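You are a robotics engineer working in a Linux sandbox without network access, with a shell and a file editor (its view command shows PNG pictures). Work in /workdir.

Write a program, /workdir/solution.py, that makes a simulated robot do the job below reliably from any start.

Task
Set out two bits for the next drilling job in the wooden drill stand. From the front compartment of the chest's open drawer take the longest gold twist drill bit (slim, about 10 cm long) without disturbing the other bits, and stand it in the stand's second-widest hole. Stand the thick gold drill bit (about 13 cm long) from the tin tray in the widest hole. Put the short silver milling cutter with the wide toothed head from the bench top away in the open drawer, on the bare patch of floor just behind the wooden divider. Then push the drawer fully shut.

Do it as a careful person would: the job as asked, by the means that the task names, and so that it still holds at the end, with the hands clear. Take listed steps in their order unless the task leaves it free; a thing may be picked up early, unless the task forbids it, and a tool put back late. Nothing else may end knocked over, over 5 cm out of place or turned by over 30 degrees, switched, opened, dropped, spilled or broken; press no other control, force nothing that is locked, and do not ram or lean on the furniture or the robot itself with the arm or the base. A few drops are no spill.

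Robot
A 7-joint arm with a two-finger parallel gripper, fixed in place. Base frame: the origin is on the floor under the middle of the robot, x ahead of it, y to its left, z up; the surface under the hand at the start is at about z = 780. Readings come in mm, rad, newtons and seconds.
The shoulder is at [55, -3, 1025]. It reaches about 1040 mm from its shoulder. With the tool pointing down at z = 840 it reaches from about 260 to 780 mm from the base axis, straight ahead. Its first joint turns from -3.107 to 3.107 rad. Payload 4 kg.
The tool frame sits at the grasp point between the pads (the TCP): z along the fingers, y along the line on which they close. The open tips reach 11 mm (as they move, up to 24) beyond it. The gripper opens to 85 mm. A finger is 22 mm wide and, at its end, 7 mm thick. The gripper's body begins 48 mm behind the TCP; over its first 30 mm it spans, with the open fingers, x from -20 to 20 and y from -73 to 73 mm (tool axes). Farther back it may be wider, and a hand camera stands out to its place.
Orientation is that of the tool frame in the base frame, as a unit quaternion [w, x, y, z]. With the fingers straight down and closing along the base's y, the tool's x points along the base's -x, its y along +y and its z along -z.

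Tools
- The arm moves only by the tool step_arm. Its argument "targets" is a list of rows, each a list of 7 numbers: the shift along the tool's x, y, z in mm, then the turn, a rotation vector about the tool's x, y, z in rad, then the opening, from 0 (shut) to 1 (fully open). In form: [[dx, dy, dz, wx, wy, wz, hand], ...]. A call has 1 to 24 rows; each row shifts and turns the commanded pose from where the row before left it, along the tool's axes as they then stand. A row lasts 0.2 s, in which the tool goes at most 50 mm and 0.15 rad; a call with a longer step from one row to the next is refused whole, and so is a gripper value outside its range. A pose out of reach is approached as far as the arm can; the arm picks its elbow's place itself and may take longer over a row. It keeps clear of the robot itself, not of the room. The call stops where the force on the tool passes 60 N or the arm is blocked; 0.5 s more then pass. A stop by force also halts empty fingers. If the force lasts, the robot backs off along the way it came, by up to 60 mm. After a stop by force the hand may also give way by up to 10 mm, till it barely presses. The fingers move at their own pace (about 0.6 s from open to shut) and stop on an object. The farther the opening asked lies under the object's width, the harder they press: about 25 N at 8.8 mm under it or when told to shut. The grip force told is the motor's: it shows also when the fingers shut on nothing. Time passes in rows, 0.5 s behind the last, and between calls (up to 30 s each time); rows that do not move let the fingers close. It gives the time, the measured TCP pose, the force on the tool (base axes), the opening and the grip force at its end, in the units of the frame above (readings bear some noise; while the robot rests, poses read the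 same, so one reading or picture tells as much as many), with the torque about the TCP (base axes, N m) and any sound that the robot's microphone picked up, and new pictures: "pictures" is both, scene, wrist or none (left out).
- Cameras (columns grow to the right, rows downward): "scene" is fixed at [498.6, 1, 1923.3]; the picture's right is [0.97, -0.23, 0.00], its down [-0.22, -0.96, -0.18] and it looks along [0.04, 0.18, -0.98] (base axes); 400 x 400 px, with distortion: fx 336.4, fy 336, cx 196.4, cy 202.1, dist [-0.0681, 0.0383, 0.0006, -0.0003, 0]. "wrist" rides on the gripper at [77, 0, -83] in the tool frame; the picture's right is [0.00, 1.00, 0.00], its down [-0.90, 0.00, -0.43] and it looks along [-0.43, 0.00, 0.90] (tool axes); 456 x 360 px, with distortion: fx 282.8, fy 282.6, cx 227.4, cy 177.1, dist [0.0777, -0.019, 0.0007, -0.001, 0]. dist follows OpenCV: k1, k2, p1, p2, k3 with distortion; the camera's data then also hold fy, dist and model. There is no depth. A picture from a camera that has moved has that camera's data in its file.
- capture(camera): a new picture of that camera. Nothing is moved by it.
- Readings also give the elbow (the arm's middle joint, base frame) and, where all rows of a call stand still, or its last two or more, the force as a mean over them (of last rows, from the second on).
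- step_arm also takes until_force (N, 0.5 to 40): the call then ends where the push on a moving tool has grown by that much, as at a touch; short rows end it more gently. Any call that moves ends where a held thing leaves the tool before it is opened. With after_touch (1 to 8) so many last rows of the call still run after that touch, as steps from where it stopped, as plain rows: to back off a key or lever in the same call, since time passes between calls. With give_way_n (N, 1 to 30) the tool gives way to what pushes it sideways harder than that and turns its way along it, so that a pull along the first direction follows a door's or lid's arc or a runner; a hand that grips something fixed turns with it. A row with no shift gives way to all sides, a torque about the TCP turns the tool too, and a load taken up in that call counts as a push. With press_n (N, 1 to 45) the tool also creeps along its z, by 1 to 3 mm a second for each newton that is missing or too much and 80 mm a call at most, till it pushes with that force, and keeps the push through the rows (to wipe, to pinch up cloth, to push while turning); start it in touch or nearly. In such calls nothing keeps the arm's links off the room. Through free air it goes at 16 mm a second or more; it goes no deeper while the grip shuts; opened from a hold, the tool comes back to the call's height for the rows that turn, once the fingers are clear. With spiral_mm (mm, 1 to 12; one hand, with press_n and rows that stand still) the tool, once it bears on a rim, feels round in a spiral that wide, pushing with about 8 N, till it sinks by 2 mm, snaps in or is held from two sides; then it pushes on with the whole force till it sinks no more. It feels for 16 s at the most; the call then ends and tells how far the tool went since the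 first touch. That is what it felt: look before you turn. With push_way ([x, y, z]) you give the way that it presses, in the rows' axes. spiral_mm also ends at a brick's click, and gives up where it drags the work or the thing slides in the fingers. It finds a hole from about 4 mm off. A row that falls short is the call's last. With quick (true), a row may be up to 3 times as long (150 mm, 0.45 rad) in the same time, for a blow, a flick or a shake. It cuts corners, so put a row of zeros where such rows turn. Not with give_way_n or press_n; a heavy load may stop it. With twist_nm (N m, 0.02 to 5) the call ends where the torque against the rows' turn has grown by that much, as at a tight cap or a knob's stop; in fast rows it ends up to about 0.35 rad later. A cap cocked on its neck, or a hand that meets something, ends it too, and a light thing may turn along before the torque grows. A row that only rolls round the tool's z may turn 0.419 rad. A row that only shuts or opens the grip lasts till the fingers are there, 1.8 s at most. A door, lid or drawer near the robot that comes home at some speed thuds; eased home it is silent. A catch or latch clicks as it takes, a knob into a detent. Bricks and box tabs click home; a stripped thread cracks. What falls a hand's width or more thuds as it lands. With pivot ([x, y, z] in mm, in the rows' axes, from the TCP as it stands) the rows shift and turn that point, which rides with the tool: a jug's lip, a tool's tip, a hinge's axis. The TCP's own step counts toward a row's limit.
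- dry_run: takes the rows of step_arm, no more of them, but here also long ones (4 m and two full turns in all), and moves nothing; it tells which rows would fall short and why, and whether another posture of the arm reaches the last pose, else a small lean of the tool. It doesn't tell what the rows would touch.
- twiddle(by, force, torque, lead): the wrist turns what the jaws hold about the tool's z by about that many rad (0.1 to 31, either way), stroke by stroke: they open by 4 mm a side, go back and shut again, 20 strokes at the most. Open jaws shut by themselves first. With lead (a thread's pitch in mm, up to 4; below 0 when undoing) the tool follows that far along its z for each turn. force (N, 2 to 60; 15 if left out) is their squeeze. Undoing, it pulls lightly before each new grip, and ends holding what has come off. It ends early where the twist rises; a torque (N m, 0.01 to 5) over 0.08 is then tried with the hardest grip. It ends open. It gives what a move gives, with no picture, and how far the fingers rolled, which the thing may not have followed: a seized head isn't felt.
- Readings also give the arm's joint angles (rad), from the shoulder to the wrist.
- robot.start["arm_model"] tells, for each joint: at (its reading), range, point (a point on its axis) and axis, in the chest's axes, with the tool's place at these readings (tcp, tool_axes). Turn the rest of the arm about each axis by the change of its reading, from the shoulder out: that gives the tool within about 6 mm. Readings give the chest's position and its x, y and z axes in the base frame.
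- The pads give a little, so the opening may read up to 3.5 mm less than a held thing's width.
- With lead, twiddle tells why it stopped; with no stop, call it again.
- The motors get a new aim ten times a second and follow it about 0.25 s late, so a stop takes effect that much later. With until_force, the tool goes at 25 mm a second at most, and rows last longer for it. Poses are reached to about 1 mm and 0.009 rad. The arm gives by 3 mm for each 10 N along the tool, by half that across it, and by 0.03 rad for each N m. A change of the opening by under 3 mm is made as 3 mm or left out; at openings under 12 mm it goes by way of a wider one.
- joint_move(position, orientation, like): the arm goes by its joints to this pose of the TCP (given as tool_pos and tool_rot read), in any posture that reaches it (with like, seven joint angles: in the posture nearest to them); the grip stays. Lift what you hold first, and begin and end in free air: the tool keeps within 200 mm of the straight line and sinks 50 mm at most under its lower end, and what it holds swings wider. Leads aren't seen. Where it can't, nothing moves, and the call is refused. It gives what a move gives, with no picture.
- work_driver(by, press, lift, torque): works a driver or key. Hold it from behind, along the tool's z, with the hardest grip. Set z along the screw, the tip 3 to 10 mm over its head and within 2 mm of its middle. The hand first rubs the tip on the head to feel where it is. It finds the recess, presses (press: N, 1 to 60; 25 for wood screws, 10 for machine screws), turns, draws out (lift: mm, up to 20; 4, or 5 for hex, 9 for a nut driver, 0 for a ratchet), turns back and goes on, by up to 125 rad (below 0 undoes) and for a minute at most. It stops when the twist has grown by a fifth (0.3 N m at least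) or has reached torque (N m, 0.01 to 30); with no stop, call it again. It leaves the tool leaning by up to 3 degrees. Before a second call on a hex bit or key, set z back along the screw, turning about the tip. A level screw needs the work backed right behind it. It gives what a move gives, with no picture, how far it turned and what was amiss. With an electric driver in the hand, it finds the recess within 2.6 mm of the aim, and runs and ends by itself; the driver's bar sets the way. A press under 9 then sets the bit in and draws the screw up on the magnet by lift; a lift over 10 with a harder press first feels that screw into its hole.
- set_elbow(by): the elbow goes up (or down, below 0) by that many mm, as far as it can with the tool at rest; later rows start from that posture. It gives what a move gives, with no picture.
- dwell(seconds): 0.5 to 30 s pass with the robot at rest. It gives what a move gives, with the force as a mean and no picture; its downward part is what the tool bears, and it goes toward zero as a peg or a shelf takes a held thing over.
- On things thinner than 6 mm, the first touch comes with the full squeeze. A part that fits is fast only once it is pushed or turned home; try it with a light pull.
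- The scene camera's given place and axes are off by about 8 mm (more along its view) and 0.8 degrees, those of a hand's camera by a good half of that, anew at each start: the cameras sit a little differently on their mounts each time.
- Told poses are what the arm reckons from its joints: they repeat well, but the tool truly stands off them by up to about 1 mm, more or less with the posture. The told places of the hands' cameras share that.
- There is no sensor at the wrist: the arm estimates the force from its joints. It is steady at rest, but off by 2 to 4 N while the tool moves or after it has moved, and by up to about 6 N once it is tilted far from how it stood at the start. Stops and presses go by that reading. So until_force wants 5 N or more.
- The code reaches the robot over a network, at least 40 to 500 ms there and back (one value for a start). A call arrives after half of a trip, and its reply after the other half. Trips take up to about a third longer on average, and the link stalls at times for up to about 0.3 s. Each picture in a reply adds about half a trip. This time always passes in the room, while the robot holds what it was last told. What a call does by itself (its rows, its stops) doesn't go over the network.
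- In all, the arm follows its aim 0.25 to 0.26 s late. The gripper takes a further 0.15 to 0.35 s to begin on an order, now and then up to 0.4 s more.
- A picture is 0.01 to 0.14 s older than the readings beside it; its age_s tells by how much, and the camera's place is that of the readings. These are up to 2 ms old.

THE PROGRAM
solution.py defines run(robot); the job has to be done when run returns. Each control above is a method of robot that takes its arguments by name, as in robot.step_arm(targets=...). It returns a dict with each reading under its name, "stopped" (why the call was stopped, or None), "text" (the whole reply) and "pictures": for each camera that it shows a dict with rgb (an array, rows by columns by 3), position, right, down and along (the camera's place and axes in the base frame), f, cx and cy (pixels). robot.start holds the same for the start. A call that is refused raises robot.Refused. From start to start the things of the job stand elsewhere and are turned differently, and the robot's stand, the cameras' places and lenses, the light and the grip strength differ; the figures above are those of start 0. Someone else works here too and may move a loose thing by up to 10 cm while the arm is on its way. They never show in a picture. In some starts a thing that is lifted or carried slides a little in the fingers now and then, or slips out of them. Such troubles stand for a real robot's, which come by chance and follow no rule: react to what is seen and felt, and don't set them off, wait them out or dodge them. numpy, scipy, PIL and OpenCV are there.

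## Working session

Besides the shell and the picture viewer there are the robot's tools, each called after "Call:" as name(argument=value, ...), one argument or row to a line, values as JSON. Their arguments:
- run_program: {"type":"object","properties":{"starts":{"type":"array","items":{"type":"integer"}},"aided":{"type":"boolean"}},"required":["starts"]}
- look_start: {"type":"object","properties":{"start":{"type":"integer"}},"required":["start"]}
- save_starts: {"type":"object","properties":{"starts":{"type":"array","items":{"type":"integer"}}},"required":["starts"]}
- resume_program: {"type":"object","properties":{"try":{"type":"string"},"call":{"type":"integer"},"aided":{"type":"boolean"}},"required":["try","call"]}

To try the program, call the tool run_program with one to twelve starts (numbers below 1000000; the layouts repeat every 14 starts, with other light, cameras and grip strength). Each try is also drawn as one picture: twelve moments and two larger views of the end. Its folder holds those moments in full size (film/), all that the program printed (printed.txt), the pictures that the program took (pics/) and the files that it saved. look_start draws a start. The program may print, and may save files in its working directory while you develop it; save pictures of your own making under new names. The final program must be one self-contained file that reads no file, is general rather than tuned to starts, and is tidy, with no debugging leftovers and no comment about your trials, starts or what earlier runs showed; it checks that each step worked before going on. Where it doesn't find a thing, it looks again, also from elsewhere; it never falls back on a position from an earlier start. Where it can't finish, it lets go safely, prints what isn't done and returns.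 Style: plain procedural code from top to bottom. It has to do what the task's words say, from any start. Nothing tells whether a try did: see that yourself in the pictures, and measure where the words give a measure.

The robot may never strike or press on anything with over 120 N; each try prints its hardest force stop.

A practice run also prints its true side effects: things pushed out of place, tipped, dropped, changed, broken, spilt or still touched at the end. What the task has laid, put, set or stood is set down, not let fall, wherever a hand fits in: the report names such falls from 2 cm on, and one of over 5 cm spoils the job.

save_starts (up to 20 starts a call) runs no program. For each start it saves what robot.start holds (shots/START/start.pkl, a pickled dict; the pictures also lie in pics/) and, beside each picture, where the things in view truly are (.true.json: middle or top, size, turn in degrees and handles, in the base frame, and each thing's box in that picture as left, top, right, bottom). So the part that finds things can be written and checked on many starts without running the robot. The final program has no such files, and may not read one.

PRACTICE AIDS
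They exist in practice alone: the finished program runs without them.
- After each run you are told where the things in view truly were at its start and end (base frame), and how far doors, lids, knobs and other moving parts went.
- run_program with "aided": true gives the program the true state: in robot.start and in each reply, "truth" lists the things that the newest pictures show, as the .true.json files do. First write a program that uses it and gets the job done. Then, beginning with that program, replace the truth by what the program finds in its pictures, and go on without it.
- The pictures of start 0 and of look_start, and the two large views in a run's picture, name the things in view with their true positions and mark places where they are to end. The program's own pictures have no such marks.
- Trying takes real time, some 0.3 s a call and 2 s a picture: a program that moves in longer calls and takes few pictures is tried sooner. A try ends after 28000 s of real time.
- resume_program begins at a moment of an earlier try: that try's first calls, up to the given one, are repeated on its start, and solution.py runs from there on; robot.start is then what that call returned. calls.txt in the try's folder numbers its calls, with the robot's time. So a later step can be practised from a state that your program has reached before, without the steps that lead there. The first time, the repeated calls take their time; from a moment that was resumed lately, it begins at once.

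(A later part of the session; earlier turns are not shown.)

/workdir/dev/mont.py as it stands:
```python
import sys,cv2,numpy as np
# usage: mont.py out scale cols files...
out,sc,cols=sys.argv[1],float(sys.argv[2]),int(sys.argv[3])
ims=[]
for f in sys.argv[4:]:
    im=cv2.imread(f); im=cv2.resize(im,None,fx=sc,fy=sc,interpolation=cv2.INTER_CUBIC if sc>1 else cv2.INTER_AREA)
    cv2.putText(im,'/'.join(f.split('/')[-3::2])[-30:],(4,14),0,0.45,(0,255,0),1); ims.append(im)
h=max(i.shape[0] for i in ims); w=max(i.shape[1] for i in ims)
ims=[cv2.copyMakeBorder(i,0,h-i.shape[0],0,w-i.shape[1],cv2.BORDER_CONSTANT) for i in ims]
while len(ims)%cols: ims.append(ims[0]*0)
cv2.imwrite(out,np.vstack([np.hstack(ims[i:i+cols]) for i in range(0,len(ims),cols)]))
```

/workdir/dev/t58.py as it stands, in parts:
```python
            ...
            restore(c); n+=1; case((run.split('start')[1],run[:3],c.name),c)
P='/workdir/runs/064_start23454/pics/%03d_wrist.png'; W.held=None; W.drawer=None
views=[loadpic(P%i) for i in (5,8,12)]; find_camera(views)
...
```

View /workdir/dev/tmp.png

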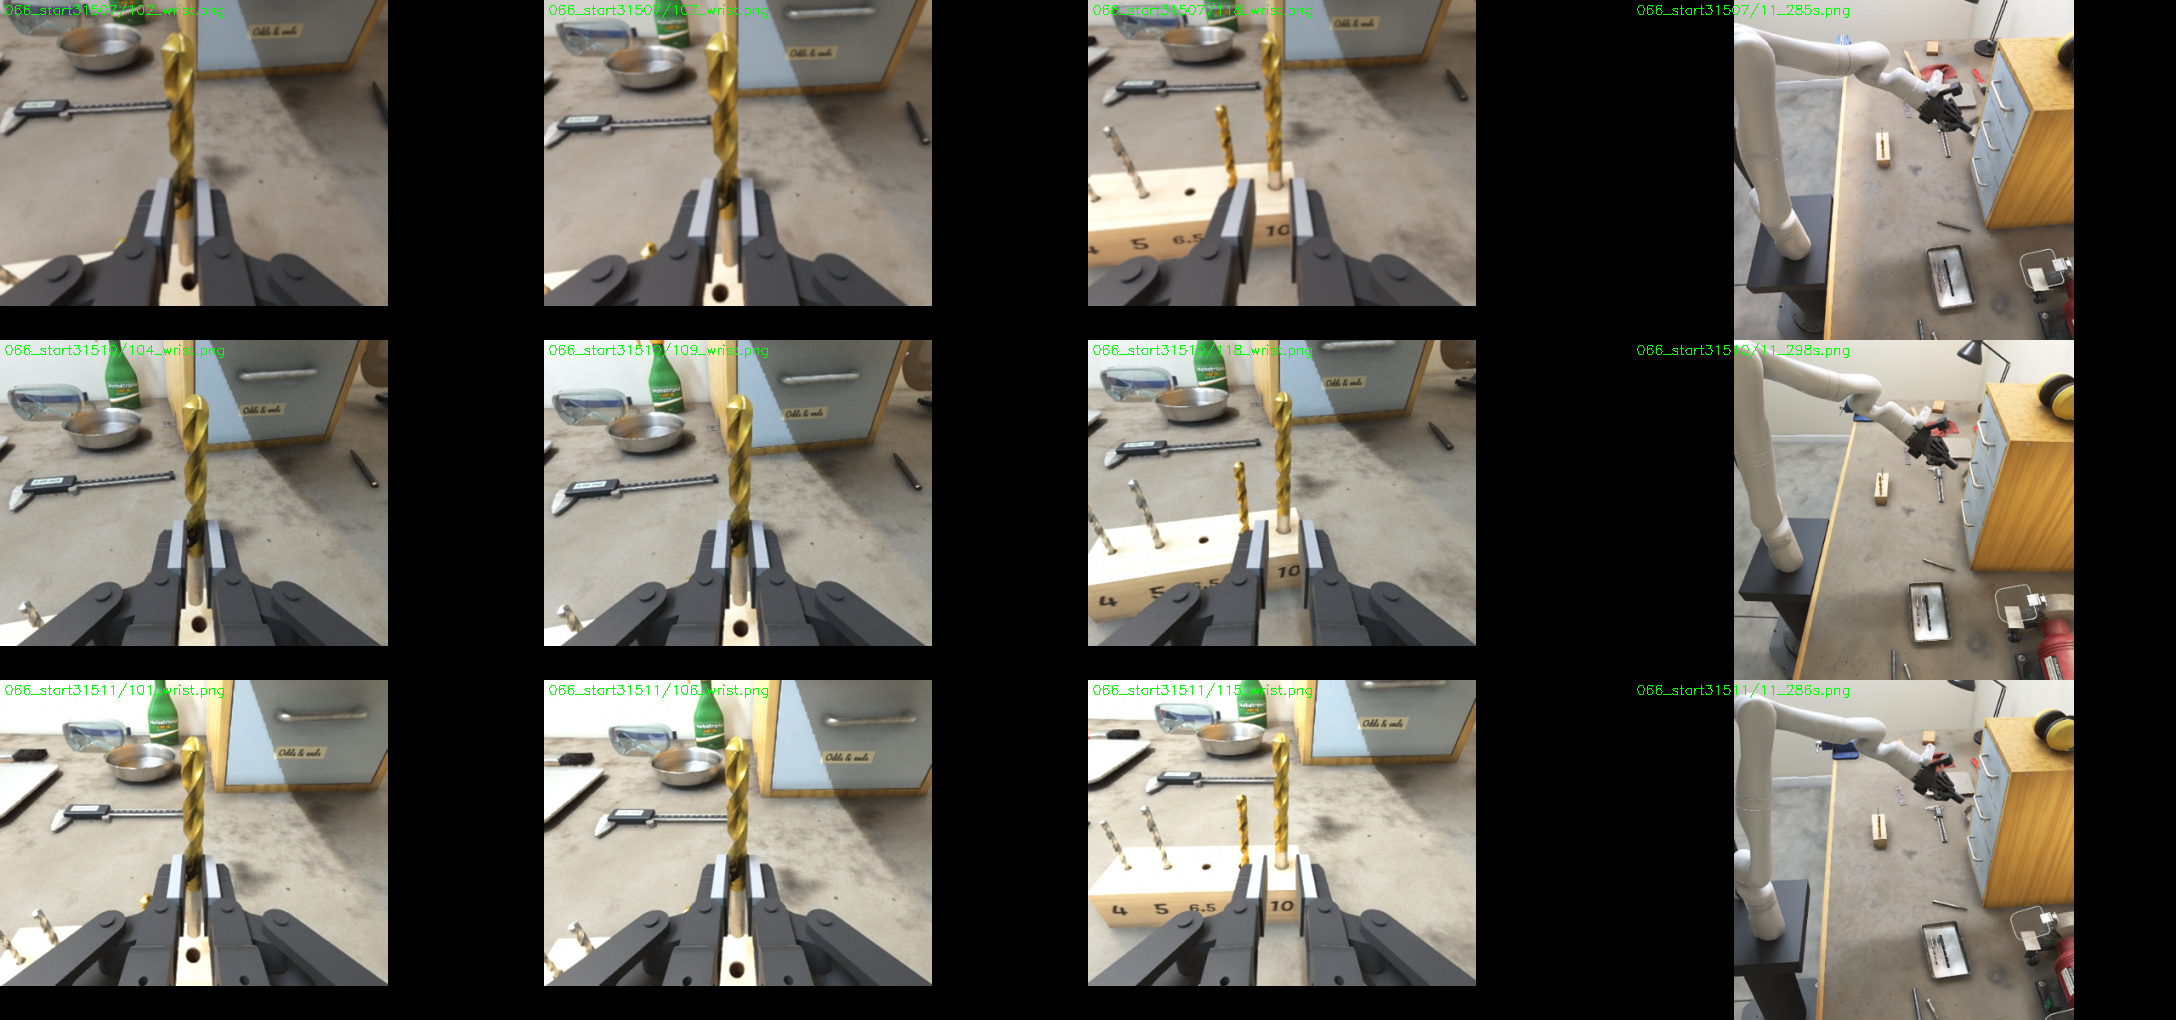

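View /workdir/runs/066_start31510/film.png

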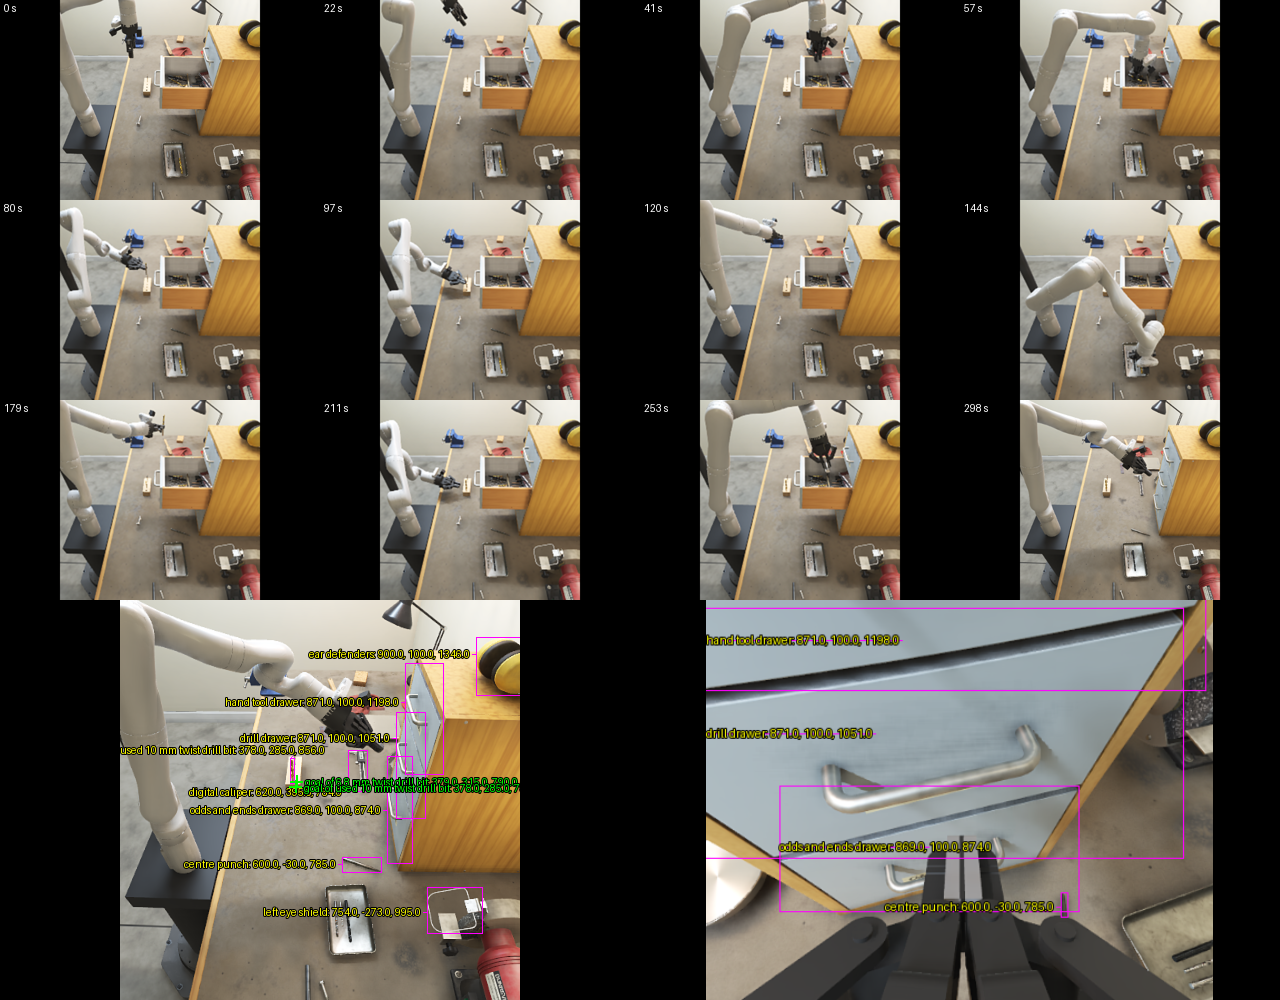

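```bash
cd /workdir; for s in 31500 31508 31502; do ls runs/066_start$s/pics/*_wrist.png | sed 's/.*\///; s/_wrist.png//' | tr '\n' ' '; echo; done; python3 dev/mont.py dev/tmp.png 0.42 10 $(ls runs/066_start31500/pics/*_wrist.png) $(ls runs/066_start31508/pics/*_wrist.png); grep -n -i -E "truth|debug|dbg|open\(|pickle|start [0-9]|trial|earlier|practice|imwrite|sleep" solution.py; cmp solution.py dev/final_v6.py && echo same
```

```text
000 006 009 013 016 018 024 026 029 033 044 048 050 057 065 073 083 090 093 095 099 110 116 118 124 132 137 140 143 162 
000 006 009 013 016 018 023 025 028 032 041 046 049 055 066 074 077 079 083 094 098 100 106 114 121 138 141 145 147 167 
000 005 008 012 014 017 021 024 026 030 040 045 047 054 064 072 075 077 081 091 095 097 103 113 117 120 123 142 
573:        def misfit(trial):
575:                      for (view, points, _, _), (found, normal, _) in zip(model(trial), marks)]
576:            return np.r_[np.concatenate(across) * weight / (0.12 * reach), (trial - first) / spread]
1035:    """Go to the best of these poses in free air; the earlier ones are preferred."""
1458:    # Wood behind the tip can pass for gold, so the tip's earlier row gets its chance too.
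same
```

View /workdir/dev/tmp.png

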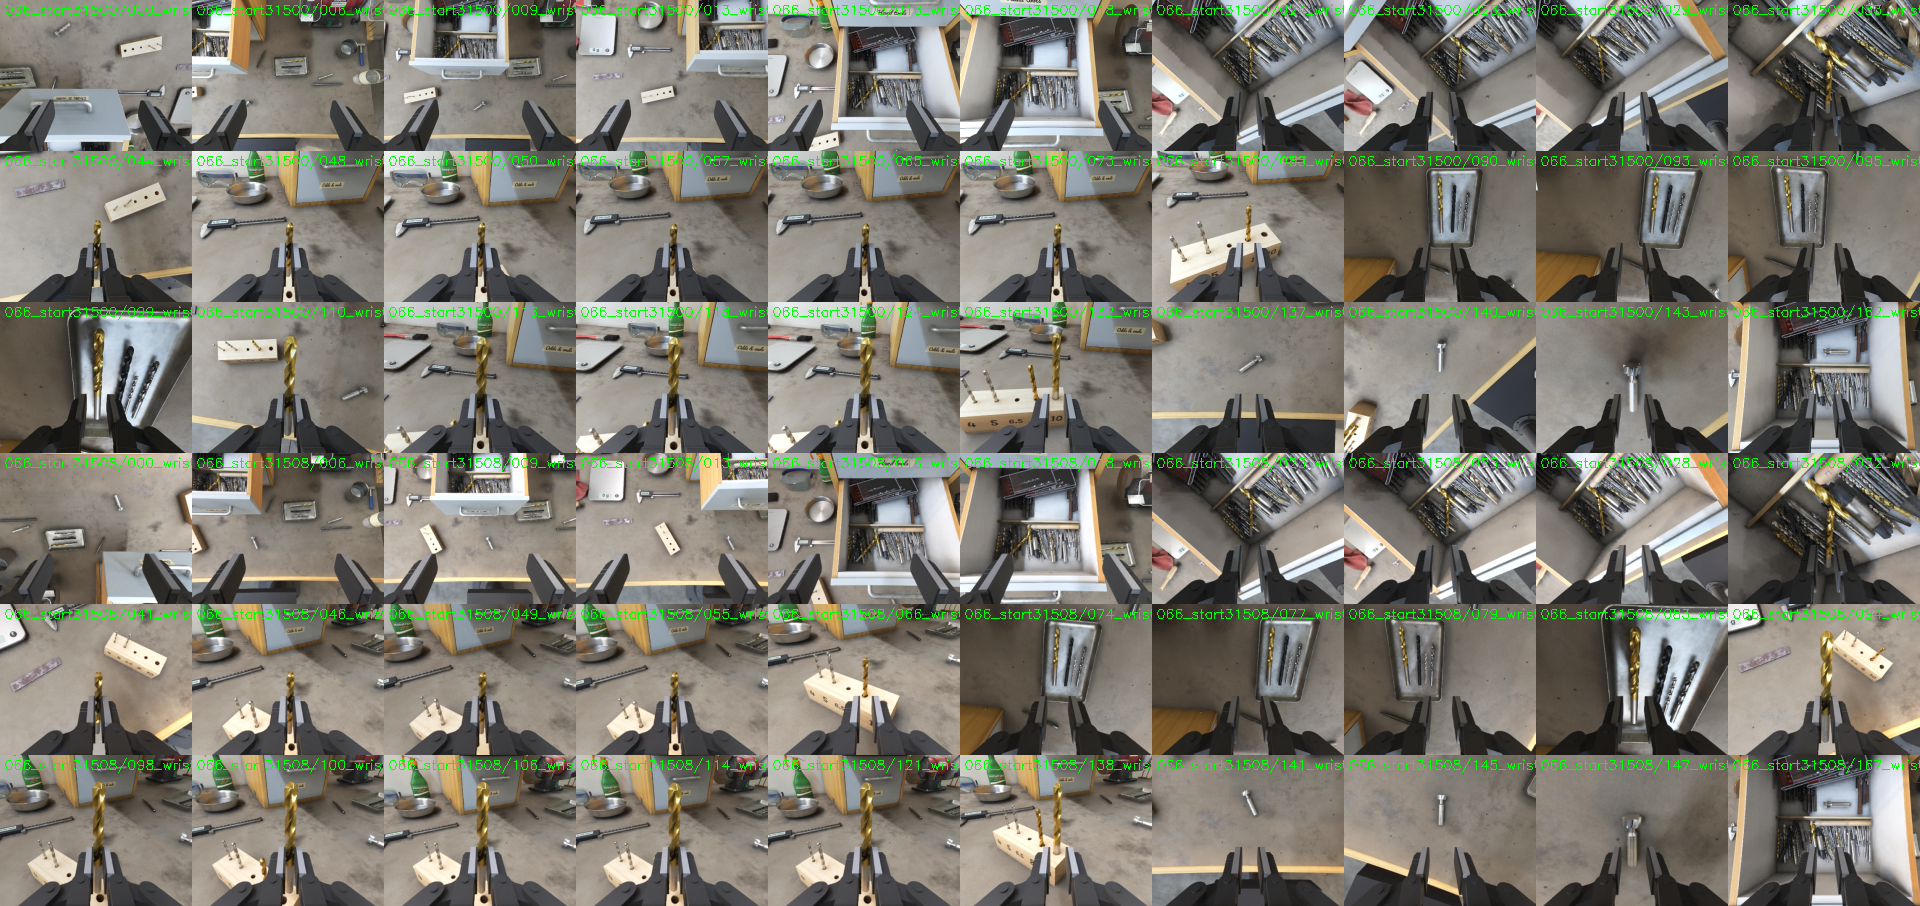

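```bash
cd /workdir; sed -n 1,75p solution.py; echo ...; sed -n 1330,1677p solution.py
```

```text
"""Set two drill bits in the stand, put the cutter away in the drawer and shut the drawer.

Lengths are in mm and, unless a name says otherwise, in the robot's base frame. A pose is a
pair (position of the TCP, rotation matrix of the tool). Everything is found with the hand camera.
"""
import heapq
import itertools
from types import SimpleNamespace as Record

import cv2
import numpy as np
from scipy.ndimage import binary_closing, distance_transform_edt, gaussian_filter, map_coordinates
from scipy.optimize import least_squares
from scipy.spatial.transform import Rotation

UP = np.array([0.0, 0.0, 1.0])
BASE = Record(origin=np.zeros(3), axes=np.eye(3))
BENCH, BENCH_EDGE = 780.0, 190.0

# The hand, in the tool frame.
CAMERA_PLACE = np.array([77.0, 0.0, -83.0])
CAMERA_AXES = np.array([[0.0, -0.90296, -0.42972], [1.0, 0.0, 0.0], [0.0, -0.42972, 0.90296]])
FULL_OPENING = 85.0
FINGER_HALF_WIDTH = 11.0
PAD_END = np.array([-11.0, 0.0, -13.0])  # past this point the camera sees through a wider gap between the shut fingers

# The drawer, in its own frame: origin at the middle of the front panel's upper outer edge,
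# x into the drawer, y to the left, z up.
PANEL_TOP, PANEL_HALF_WIDTH, PANEL_HEIGHT = BENCH + 359.0, 130.5, 142.0
INNER_FRONT, INNER_HALF_WIDTH, RIM, FLOOR = 22.0, 120.0, -4.0, -134.0
DEPTHS, ACROSS = np.arange(90.0, 250.0), np.arange(-112.0, 113.0)  # the part of its floor that is mapped

# The stand: a block with a row of five holes.
STAND_LENGTH, STAND_WIDTH, STAND_HEIGHT = 150.0, 50.0, 40.0
HOLE_PITCH, HOLE_DEPTH, HOLE_RADII = 30.0, 30.0, (5.25, 4.25, 3.45)
OWN_BITS = {3: 57.0, 4: 46.0}  # how far the bits in its two narrowest holes stand above it
HOVER = 20.0  # how high over the stand a bit's butt hangs while the camera looks past it
ENTRY_LEAN = 15.0  # degrees by which a bit leans while its butt finds the hole

# The things to move. Lengths along them count from the butt, the end of the shank; a thing's frame
# has its origin in its middle and x towards its tip or head. A bit is gold from its collar to its point.
# The fingers come with an opening of jaws and reach down to depth below its axis. Where something is in
# their way at grip_at, they try the other slides: places so much nearer to the butt.
SLIM = Record(name="slim gold bit", length=95.0, radius=3.4, girth=4.0, collar=23.6, point=94.3,
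              grip_at=55.0, slides=(0, -22, 22, 42, -30), jaws=17.0, depth=3.5,
              hole=1, least_score=0.33, gold_widths=(5.1, 7.6))
THICK = Record(name="thick gold bit", length=133.0, radius=5.0, girth=5.5, collar=47.5, point=131.5,
               grip_at=60.0, slides=(0, -30, 28, 46, -56), jaws=22.0, depth=3.2,
               hole=0, least_score=0.28, gold_widths=(7.3, 12.0))
CUTTER = Record(name="milling cutter", length=68.0, radius=6.0, girth=10.0,
                grip_at=33.0, slides=(0, 20, -10), jaws=26.0, depth=5.0, least_score=0.21)
BUTT_ROUNDING = 1.0  # by so much the outline of a butt falls short of the shank's radius

W = Record()  # the robot, its latest readings and what is known of the room


class Failed(Exception):
    """A step did not work."""


class NoRoom(Failed):
    """The arm cannot get there, or not clear of the room."""


# ---------------------------------------------------------------- geometry

def unit(v):
    return v / np.linalg.norm(v, axis=-1, keepdims=True)


def turn(axis, degrees):
    return Rotation.from_rotvec(np.radians(degrees) * np.asarray(axis, float)).as_matrix()


def rotation_vector(matrix):
...
    if higher:
        glide(*higher[0], 50)
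        glide_through(higher, 120)
    W.way_out = []


def plan_laying(places):
    about, plans = 180 if W.held.along[0] < 0 else 0, []
    for place in places:
        stances = [(about, -W.held.tilt, side, 0.15 * abs(side) + place.cost) for side in (0, -13, 13, -17, 17, -21, 21)]
        plans += approaches(place, stances, W.held.slide)
    return choose(plans, 2 * W.held.kind.radius + 7)


def lay(places):
    """Set the held thing down in one of these frames, let go and leave."""
    kind, plan = W.held.kind, plan_laying(places)
    travel(plan.joints)
    W.way_out = plan.poses
    glide_through(plan.poses[1:4], 100)
    position, rot = plan.poses[-1]
    if not lower(position - 8 * UP, rot):
        raise Failed(f"the {kind.name} did not come down as expected")
    glide(W.position + 0.7 * UP)
    set_opening(2 * kind.radius + 7)
    W.held = None
    leave()


def set_aside():
    """Lay the held thing on a bare part of the bench, to be gripped anew."""
    kind, (front, middle) = W.held.kind, W.drawer.origin[:2]
    xs, ys = np.arange(BENCH_EDGE + 50, front + 20, 2.0), middle + np.arange(-400, -40, 2.0)
    bare = is_bare(*top_view(low_view(front - 90, middle - 200), BASE, xs, ys, BENCH))
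    row, column, radius = widest_gap(binary_closing(bare, iterations=3))  # specks of dirt don't count
    if 2 * radius < kind.length / 2:
        raise Failed("there is no bare spot on the bench")
    place = np.array([xs[column], ys[row], BENCH + kind.radius])
    lay([Record(kind=kind, origin=place, axes=turn(UP, heading), cost=0.0) for heading in (0, -45, 45, -90, 90)])


# ---------------------------------------------------------------- standing a bit in its hole

def upright(heading, butt, lean=0.0):
    """The pose that holds the bit upright with its butt at that point, or leans it so many degrees to the left."""
    rot = turn(level(heading), -lean) @ attitude(heading, 90 - W.held.tilt)
    return butt - rot @ W.held.butt, rot


def butt_now():
    return W.position + W.rot @ W.held.butt


def rest_spot(heading):
    """From the hole to a plain spot of the stand's top beside it, on the side of the hand."""
    across = W.stand.axes[:, 1]
    return -14 * across * (1 if across @ level(heading) > 0 else -1)


def slant(heading):
    """How far beside a hole the hand has to hover for the camera, which sits off its middle, to see it between the fingers."""
    eye = camera_in_hand()
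    return eye[1] * (HOVER - W.held.butt[0]) / eye[0] * level(heading - 90)


def plan_standing():
    """From where the hand comes to the hole, and to which side it leans the bit to set it in."""
    hole, plans = to_base(W.stand, hole_place(W.held.kind.hole)), []
    for heading, lean in itertools.product(range(-120, 160, 5), (-ENTRY_LEAN, ENTRY_LEAN)):
        ahead, rest = level(heading), hole + rest_spot(heading)
        before = (hole + 110 * UP, hole + HOVER * UP + 14 * ahead + slant(heading), 2 * hole - rest + HOVER * UP - 10 * ahead,
                  rest, hole + 15 * UP)
        after = (hole, hole - HOLE_DEPTH * UP, hole - 20 * UP - 45 * ahead, hole + 40 * UP - 55 * ahead)
        poses = [upright(heading, butt) for butt in before + after]
        poses.insert(len(before), upright(heading, hole, lean))
        plans.append(Record(poses=poses, held=None, cost=0.2 * max(abs(heading) - 30, 0), heading=heading, lean=lean))
    return choose(plans, 2 * W.held.kind.radius + 3)


def stand_view(heading):
    """A picture of the stand from about that heading, in which it lies beside the fingers."""
    go_to([aimed(W.stand.origin, 320, attitude(heading + veer, lean), aside)
           for lean in (40, 30, 50, 20) for veer in (0, -20, 20) for aside in (-100, 100)])
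    return look()


def check_grip():
    if is_loose():
        raise Failed("the bit has slid to the ends of the fingers")


def check_stand():
    """Look at the bit in the hand and at the stand. Tells whether that was found."""
    view = stand_view(plan_standing().heading)
    check_grip()
    W.held, _ = fit_hold(gold_rows(view))
    return spot_stand(view, W.stand.origin, 130, 1.5)


def hover(heading, point, row):
    """A picture with the upright bit a little above the stand, in which a point of its top shows in that row."""
    check_grip()
    poses = [upright(heading, point + HOVER * UP + ahead * level(heading)) for ahead in range(-30, 36)]
    glide(*min(poses, key=lambda pose: abs(project(Record(origin=pose[0], axes=pose[1]), point)[1] - row)), 100)
    return look()


def sight_hole(heading, near):
    """Find the hole, which is expected near this place, past the butt of the bit; aim anew till it shows where aimed."""
    hole, row = near, max(np.clip(project(BASE, PAD_END)[1] + 10, 339, 349), mark_rows(W.held)[2] + 14)
    for _ in range(4):
        aim = hole
        hole, whole = measure_hole(hover(heading, aim + slant(heading), row), W.held.kind.hole, near)
        if whole and np.linalg.norm(hole - aim) < 2.5:
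            return hole
    raise Failed("the hole is not to be made out")


def feel_hold(heading, hole):
    """Find exactly where the butt of the bit is: see it against the stand's top, then set it on that. Gives that height."""
    collar, tip, butt = mark_rows(W.held)
    rest = hole + rest_spot(heading)
    view = hover(heading, 2 * hole - rest, butt + 2)
    seen_collar, seen_tip = gold_rows(view)
    seen_butt = butt_row(view, butt + seen_collar - collar)
    glide(*upright(heading, rest + 15 * UP))
    if not lower(*upright(heading, rest - 12 * UP), speed=10):
        raise Failed("the bit did not meet the stand")
    # Wood behind the tip can pass for gold, so the tip's earlier row gets its chance too.
    marks = [[seen_collar, row] + ([] if seen_butt is None else [seen_butt]) for row in (seen_tip, tip)]
    fits = [fit_hold(rows, W.position[2] - hole[2]) for rows in marks]
    held, misfit = min(fits, key=lambda fit: fit[1])
    top = (W.position + W.rot @ held.butt)[2]
    glide(W.position + 10 * UP, speed=40)
    if misfit > 4:
        raise Failed("the bit has shifted in the fingers")
    W.held = held
    return top


def enter_hole(heading, lean, hole):
    """Dip the edge of the leaning bit's butt into the hole, hook the rim and straighten it. Tells whether it is in."""
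    kind, way = W.held.kind, np.sign(lean) * level(heading + 90)
    start = hole - 0.46 * kind.radius * way
    for _ in range(4):  # the joints stick a little: come down again till the butt is on its line
        glide_through([upright(heading, start + height * UP, lean) for height in (10, 4)], 30)
        if np.linalg.norm((butt_now() - start)[:2]) < 0.5:
            break
    lower(W.position - 6 * UP, W.rot, 5, 10)
    start, play = butt_now(), HOLE_RADII[kind.hole] - kind.radius
    steps = ((2.7, 0.2, lean), (3.4, -1.3, lean), (3.9, -2.5, lean / 2), (4.2, -4.5, 0))
    move_through([upright(heading, start + (on + play) * way + up * UP, tilt) for on, up, tilt in steps], 10, until_force=10)
    return butt_now()[2] < start[2] - 3


def sink(heading, top):
    """Lower the bit to the bottom of its hole; where it binds, rock it to the side where it gives. Gives its depth."""
    rock, deepest, rocks = 0.0, -np.inf, [0.0]
    while rocks and deepest < HOLE_DEPTH - 3:
        swing = rocks.pop(0) - rock
        if swing:
            pivot, rot = butt_now() + (top - butt_now()[2]) / 2 * UP, turn(level(heading + 90), swing)
            move(pivot + rot @ (W.position - pivot), rot @ W.rot)
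        rock += swing
        lower(W.position - (butt_now()[2] - top + HOLE_DEPTH + 4) * UP, W.rot, 7, 15)
        if top - butt_now()[2] > deepest + 0.8:
            deepest, way = top - butt_now()[2], 1 if swing > 0 else -1
            rocks = [rock + way * more for more in (1.5, -1.5, 3.0, -3.0, 0.0) if abs(rock + way * more) < 10]
    return deepest


def stand_bit():
    """Stand the held bit in its hole, let go and see that it stands."""
    kind = W.held.kind
    if not check_stand():
        seek_stand([])
        if not check_stand():
            raise Failed("the drill stand is not to be made out")
    plan = plan_standing()
    heading, ahead = plan.heading, level(plan.heading)
    travel(plan.joints)
    W.way_out = plan.poses[:2]
    hole = sight_hole(heading, to_base(W.stand, hole_place(kind.hole)))
    hole[2] = feel_hold(heading, hole)
    for shift in (0.0, 1.2, -1.2):
        hole = sight_hole(heading, hole)
        if enter_hole(heading, plan.lean, hole + shift * ahead):
            break
        glide(W.position + 12 * UP, speed=30)
    else:
        raise Failed("the bit does not find its hole")
    if sink(heading, hole[2]) < 8:
        raise Failed("the bit does not go down its hole")
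    hole = np.r_[butt_now()[:2], hole[2]]
    set_opening(2 * kind.radius + 5.5)
    W.held, W.standing[kind.hole] = None, kind.length - HOLE_DEPTH
    here, rot = W.position, W.rot
    glide(here - 45 * ahead + 10 * UP, rot, 60)
    view = look()
    glide_through([(here - 55 * ahead + 70 * UP, rot), (here - 55 * ahead + 110 * UP, rot)], 120)
    W.way_out = []
    if not stands(view, kind, hole):
        raise Failed("the bit does not stand in its hole")


def is_standing(kind):
    """Look from two sides whether the bit stands in its hole."""
    W.standing[kind.hole] = kind.length - HOLE_DEPTH
    for heading in (0, 60):
        view = stand_view(heading)
        if not (spot_stand(view, W.stand.origin, 130, 1.5) and stands(view, kind, to_base(W.stand, hole_place(kind.hole)))):
            del W.standing[kind.hole]
            return False
    return True


# ---------------------------------------------------------------- the cutter and the drawer

def put_away():
    """Lay the held cutter on the bare patch behind the divider."""
    patch = to_base(W.drawer, W.patch + 8 * UP)
    lay([Record(kind=CUTTER, origin=patch, axes=W.drawer.axes @ turn(UP, heading + veer), cost=0.1 * abs(veer))
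         for heading in (90, -90) for veer in (0, -25, 25)])
    if not patch_is_covered(drawer_view(70, 0, 70, 32)):
        raise Failed("the cutter does not lie on the patch")


def pushing(depth, heading):
    """The pose in which the edge of the shut fingertips is where the panel is when pushed in by so much.

    The hand leans farther back as it nears the chest, to keep clear of the handle above.
    """
    rot = W.drawer.axes @ attitude(heading, 42 + 20 * max(depth, 0) / W.drawer.out)
    return to_base(W.drawer, (depth, 0, -20)) - rot @ (FINGER_HALF_WIDTH, 0, tip_reach(0)), rot


def pushed_in():
    return to_local(W.drawer, W.position + W.rot @ (FINGER_HALF_WIDTH, 0, tip_reach(0)))[0]


def shut_drawer():
    """Push the drawer home with the shut fingers on its panel, above the handle."""
    set_opening(0)
    out = W.drawer.out
    plan = choose([Record(poses=[pushing(-55, heading), pushing(-20, heading)], held=None, cost=0.2 * abs(heading + 15),
                          heading=heading) for heading in (-15, 0, -30, 15)], 0.0)
    travel(plan.joints)
    glide(*plan.poses[1], 60)
    for depth, speed, force in ((out - 16, 25, 40), (out + 15, 4, 25), (out + 20, 8, 40), (out + 20, 8, None)):
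        stopped = move(*pushing(depth, plan.heading), speed, **({"until_force": force} if force else {}))
        shut = stopped and pushed_in() > out - 11
        if shut:
            break
    glide(*pushing(pushed_in() - 70, plan.heading), 60)
    if not shut:
        raise Failed("the drawer does not go fully in")


# ---------------------------------------------------------------- the job

def recover():
    """After a step has failed, see whether the hand still holds its thing, and go back into free air."""
    for tries_left in (1, 0):
        if W.held is not None:
            set_opening(0)
            W.held = W.held if holding(W.held.kind) else None
        try:
            return leave()
        except Failed:
            if not tries_left:
                raise


def worked(step, *arguments):
    """Take a step. Where it fails, say so and get ready for another try."""
    try:
        step(*arguments)
    except Failed as failure:
        print(f"A try failed because {failure}.")
        recover()
        return False
    return True


def is_well_held():
    """Whether the hand holds its thing so that it can put it in its place: a bit near its middle, tip to the camera."""
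    held = W.held
    if held is None or held.kind is CUTTER:
        return held is not None
    return abs(held.slide) < 15 and 0 < held.tilt < 27 and held.along[0] > 0 and not is_loose()


def is_in_place(kind):
    return patch_is_covered(drawer_view(70, -25, 70, 32)) if kind is CUTTER else is_standing(kind)


def fetch_and_place(kind, views, near):
    """Find the thing, take it and put it in its place; after a mishap, go on from how things then are."""
    place, misses = put_away if kind is CUTTER else stand_bit, []
    for _ in range(9):
        thing, views, W.source = seek(kind, views, near, misses), [], None
        worked(take, thing)
        if W.source is None:
            near = thing.origin
            misses.append(near)
            continue
        if any(is_well_held() and worked(place) for _ in range(2)):
            return
        if W.held is not None and not worked(set_aside) and W.held is not None:
            break
        near = W.position
        if is_in_place(kind):
            return
    raise Failed(f"no try with the {kind.name} worked")


def let_go():
    """Put back what the hand still holds."""
    try:
        recover()
        if W.held is not None:
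            lay([Record(**vars(W.source), cost=0.0)])
    except (Failed, W.robot.Refused) as failure:
        print(f"The hand could not get clear: {failure}.")


def run(robot):
    W.robot, W.arm, W.lens = robot, arm_model(robot.start), robot.start["pictures"]["wrist"]
    W.offset, W.mount, W.hand = np.zeros(3), np.zeros(6), 1.0
    W.held = W.drawer = W.stand = None
    W.standing, W.way_out = dict(OWN_BITS), []
    note(robot.start)
    undone = ["stand the slim bit", "stand the thick bit", "put the cutter away", "shut the drawer"]
    try:
        bench_views, drawer_views = survey()
        seek_stand(bench_views[::-1])
        seek_patch(drawer_views[::-1])
        # For each thing, the pictures at hand that may show it, and where from the drawer to begin any further search.
        things = ((SLIM, drawer_views, (80, 0, 0)), (THICK, bench_views, (100, -300, 0)), (CUTTER, [], (-100, -50, 0)))
        for kind, views, near in things:
            fetch_and_place(kind, views, to_base(W.drawer, near))
            undone.pop(0)
        if not worked(shut_drawer):
            shut_drawer()
        print("Done.")
    except (Failed, robot.Refused) as failure:
        let_go()
        print(f"Stopped because {failure}. Not done: {', '.join(undone)}.")
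```

```bash
cd /workdir; sed -n 56,84p runs/066_start31500/calls.txt | cut -c1-150; echo; sed -n 104,126p runs/066_start31508/calls.txt | cut -c1-150
```

```text
56 123.2 s step_arm
57 124.7 s step_arm
58 127.8 s step_arm
59 131.0 s step_arm
60 132.9 s step_arm
61 134.6 s step_arm
62 136.0 s step_arm
63 138.1 s step_arm
64 140.7 s step_arm
65 147.5 s step_arm
66 151.0 s step_arm
67 152.2 s set_elbow
68 153.7 s step_arm
69 155.8 s step_arm
70 157.3 s step_arm
71 159.3 s step_arm
72 160.8 s step_arm
73 162.2 s step_arm
74 165.0 s step_arm
75 166.4 s step_arm
76 167.9 s step_arm
77 170.0 s step_arm
78 171.1 s step_arm
79 173.0 s step_arm
80 174.5 s step_arm
81 177.1 s step_arm
82 187.3 s step_arm
83 189.3 s step_arm
84 191.6 s step_arm

104 229.6 s step_arm
105 230.6 s step_arm
106 232.9 s step_arm
107 234.7 s step_arm
108 236.3 s step_arm
109 237.8 s step_arm
110 239.8 s step_arm
111 244.6 s step_arm
112 246.0 s step_arm
113 248.8 s step_arm
114 251.5 s step_arm
115 253.0 s step_arm
116 256.5 s step_arm
117 257.9 s step_arm
118 259.3 s step_arm
119 261.5 s step_arm
120 262.5 s step_arm
121 264.6 s step_arm
122 266.1 s step_arm
123 268.5 s step_arm
124 275.2 s step_arm
125 276.8 s set_elbow
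126 279.6 s step_arm
```

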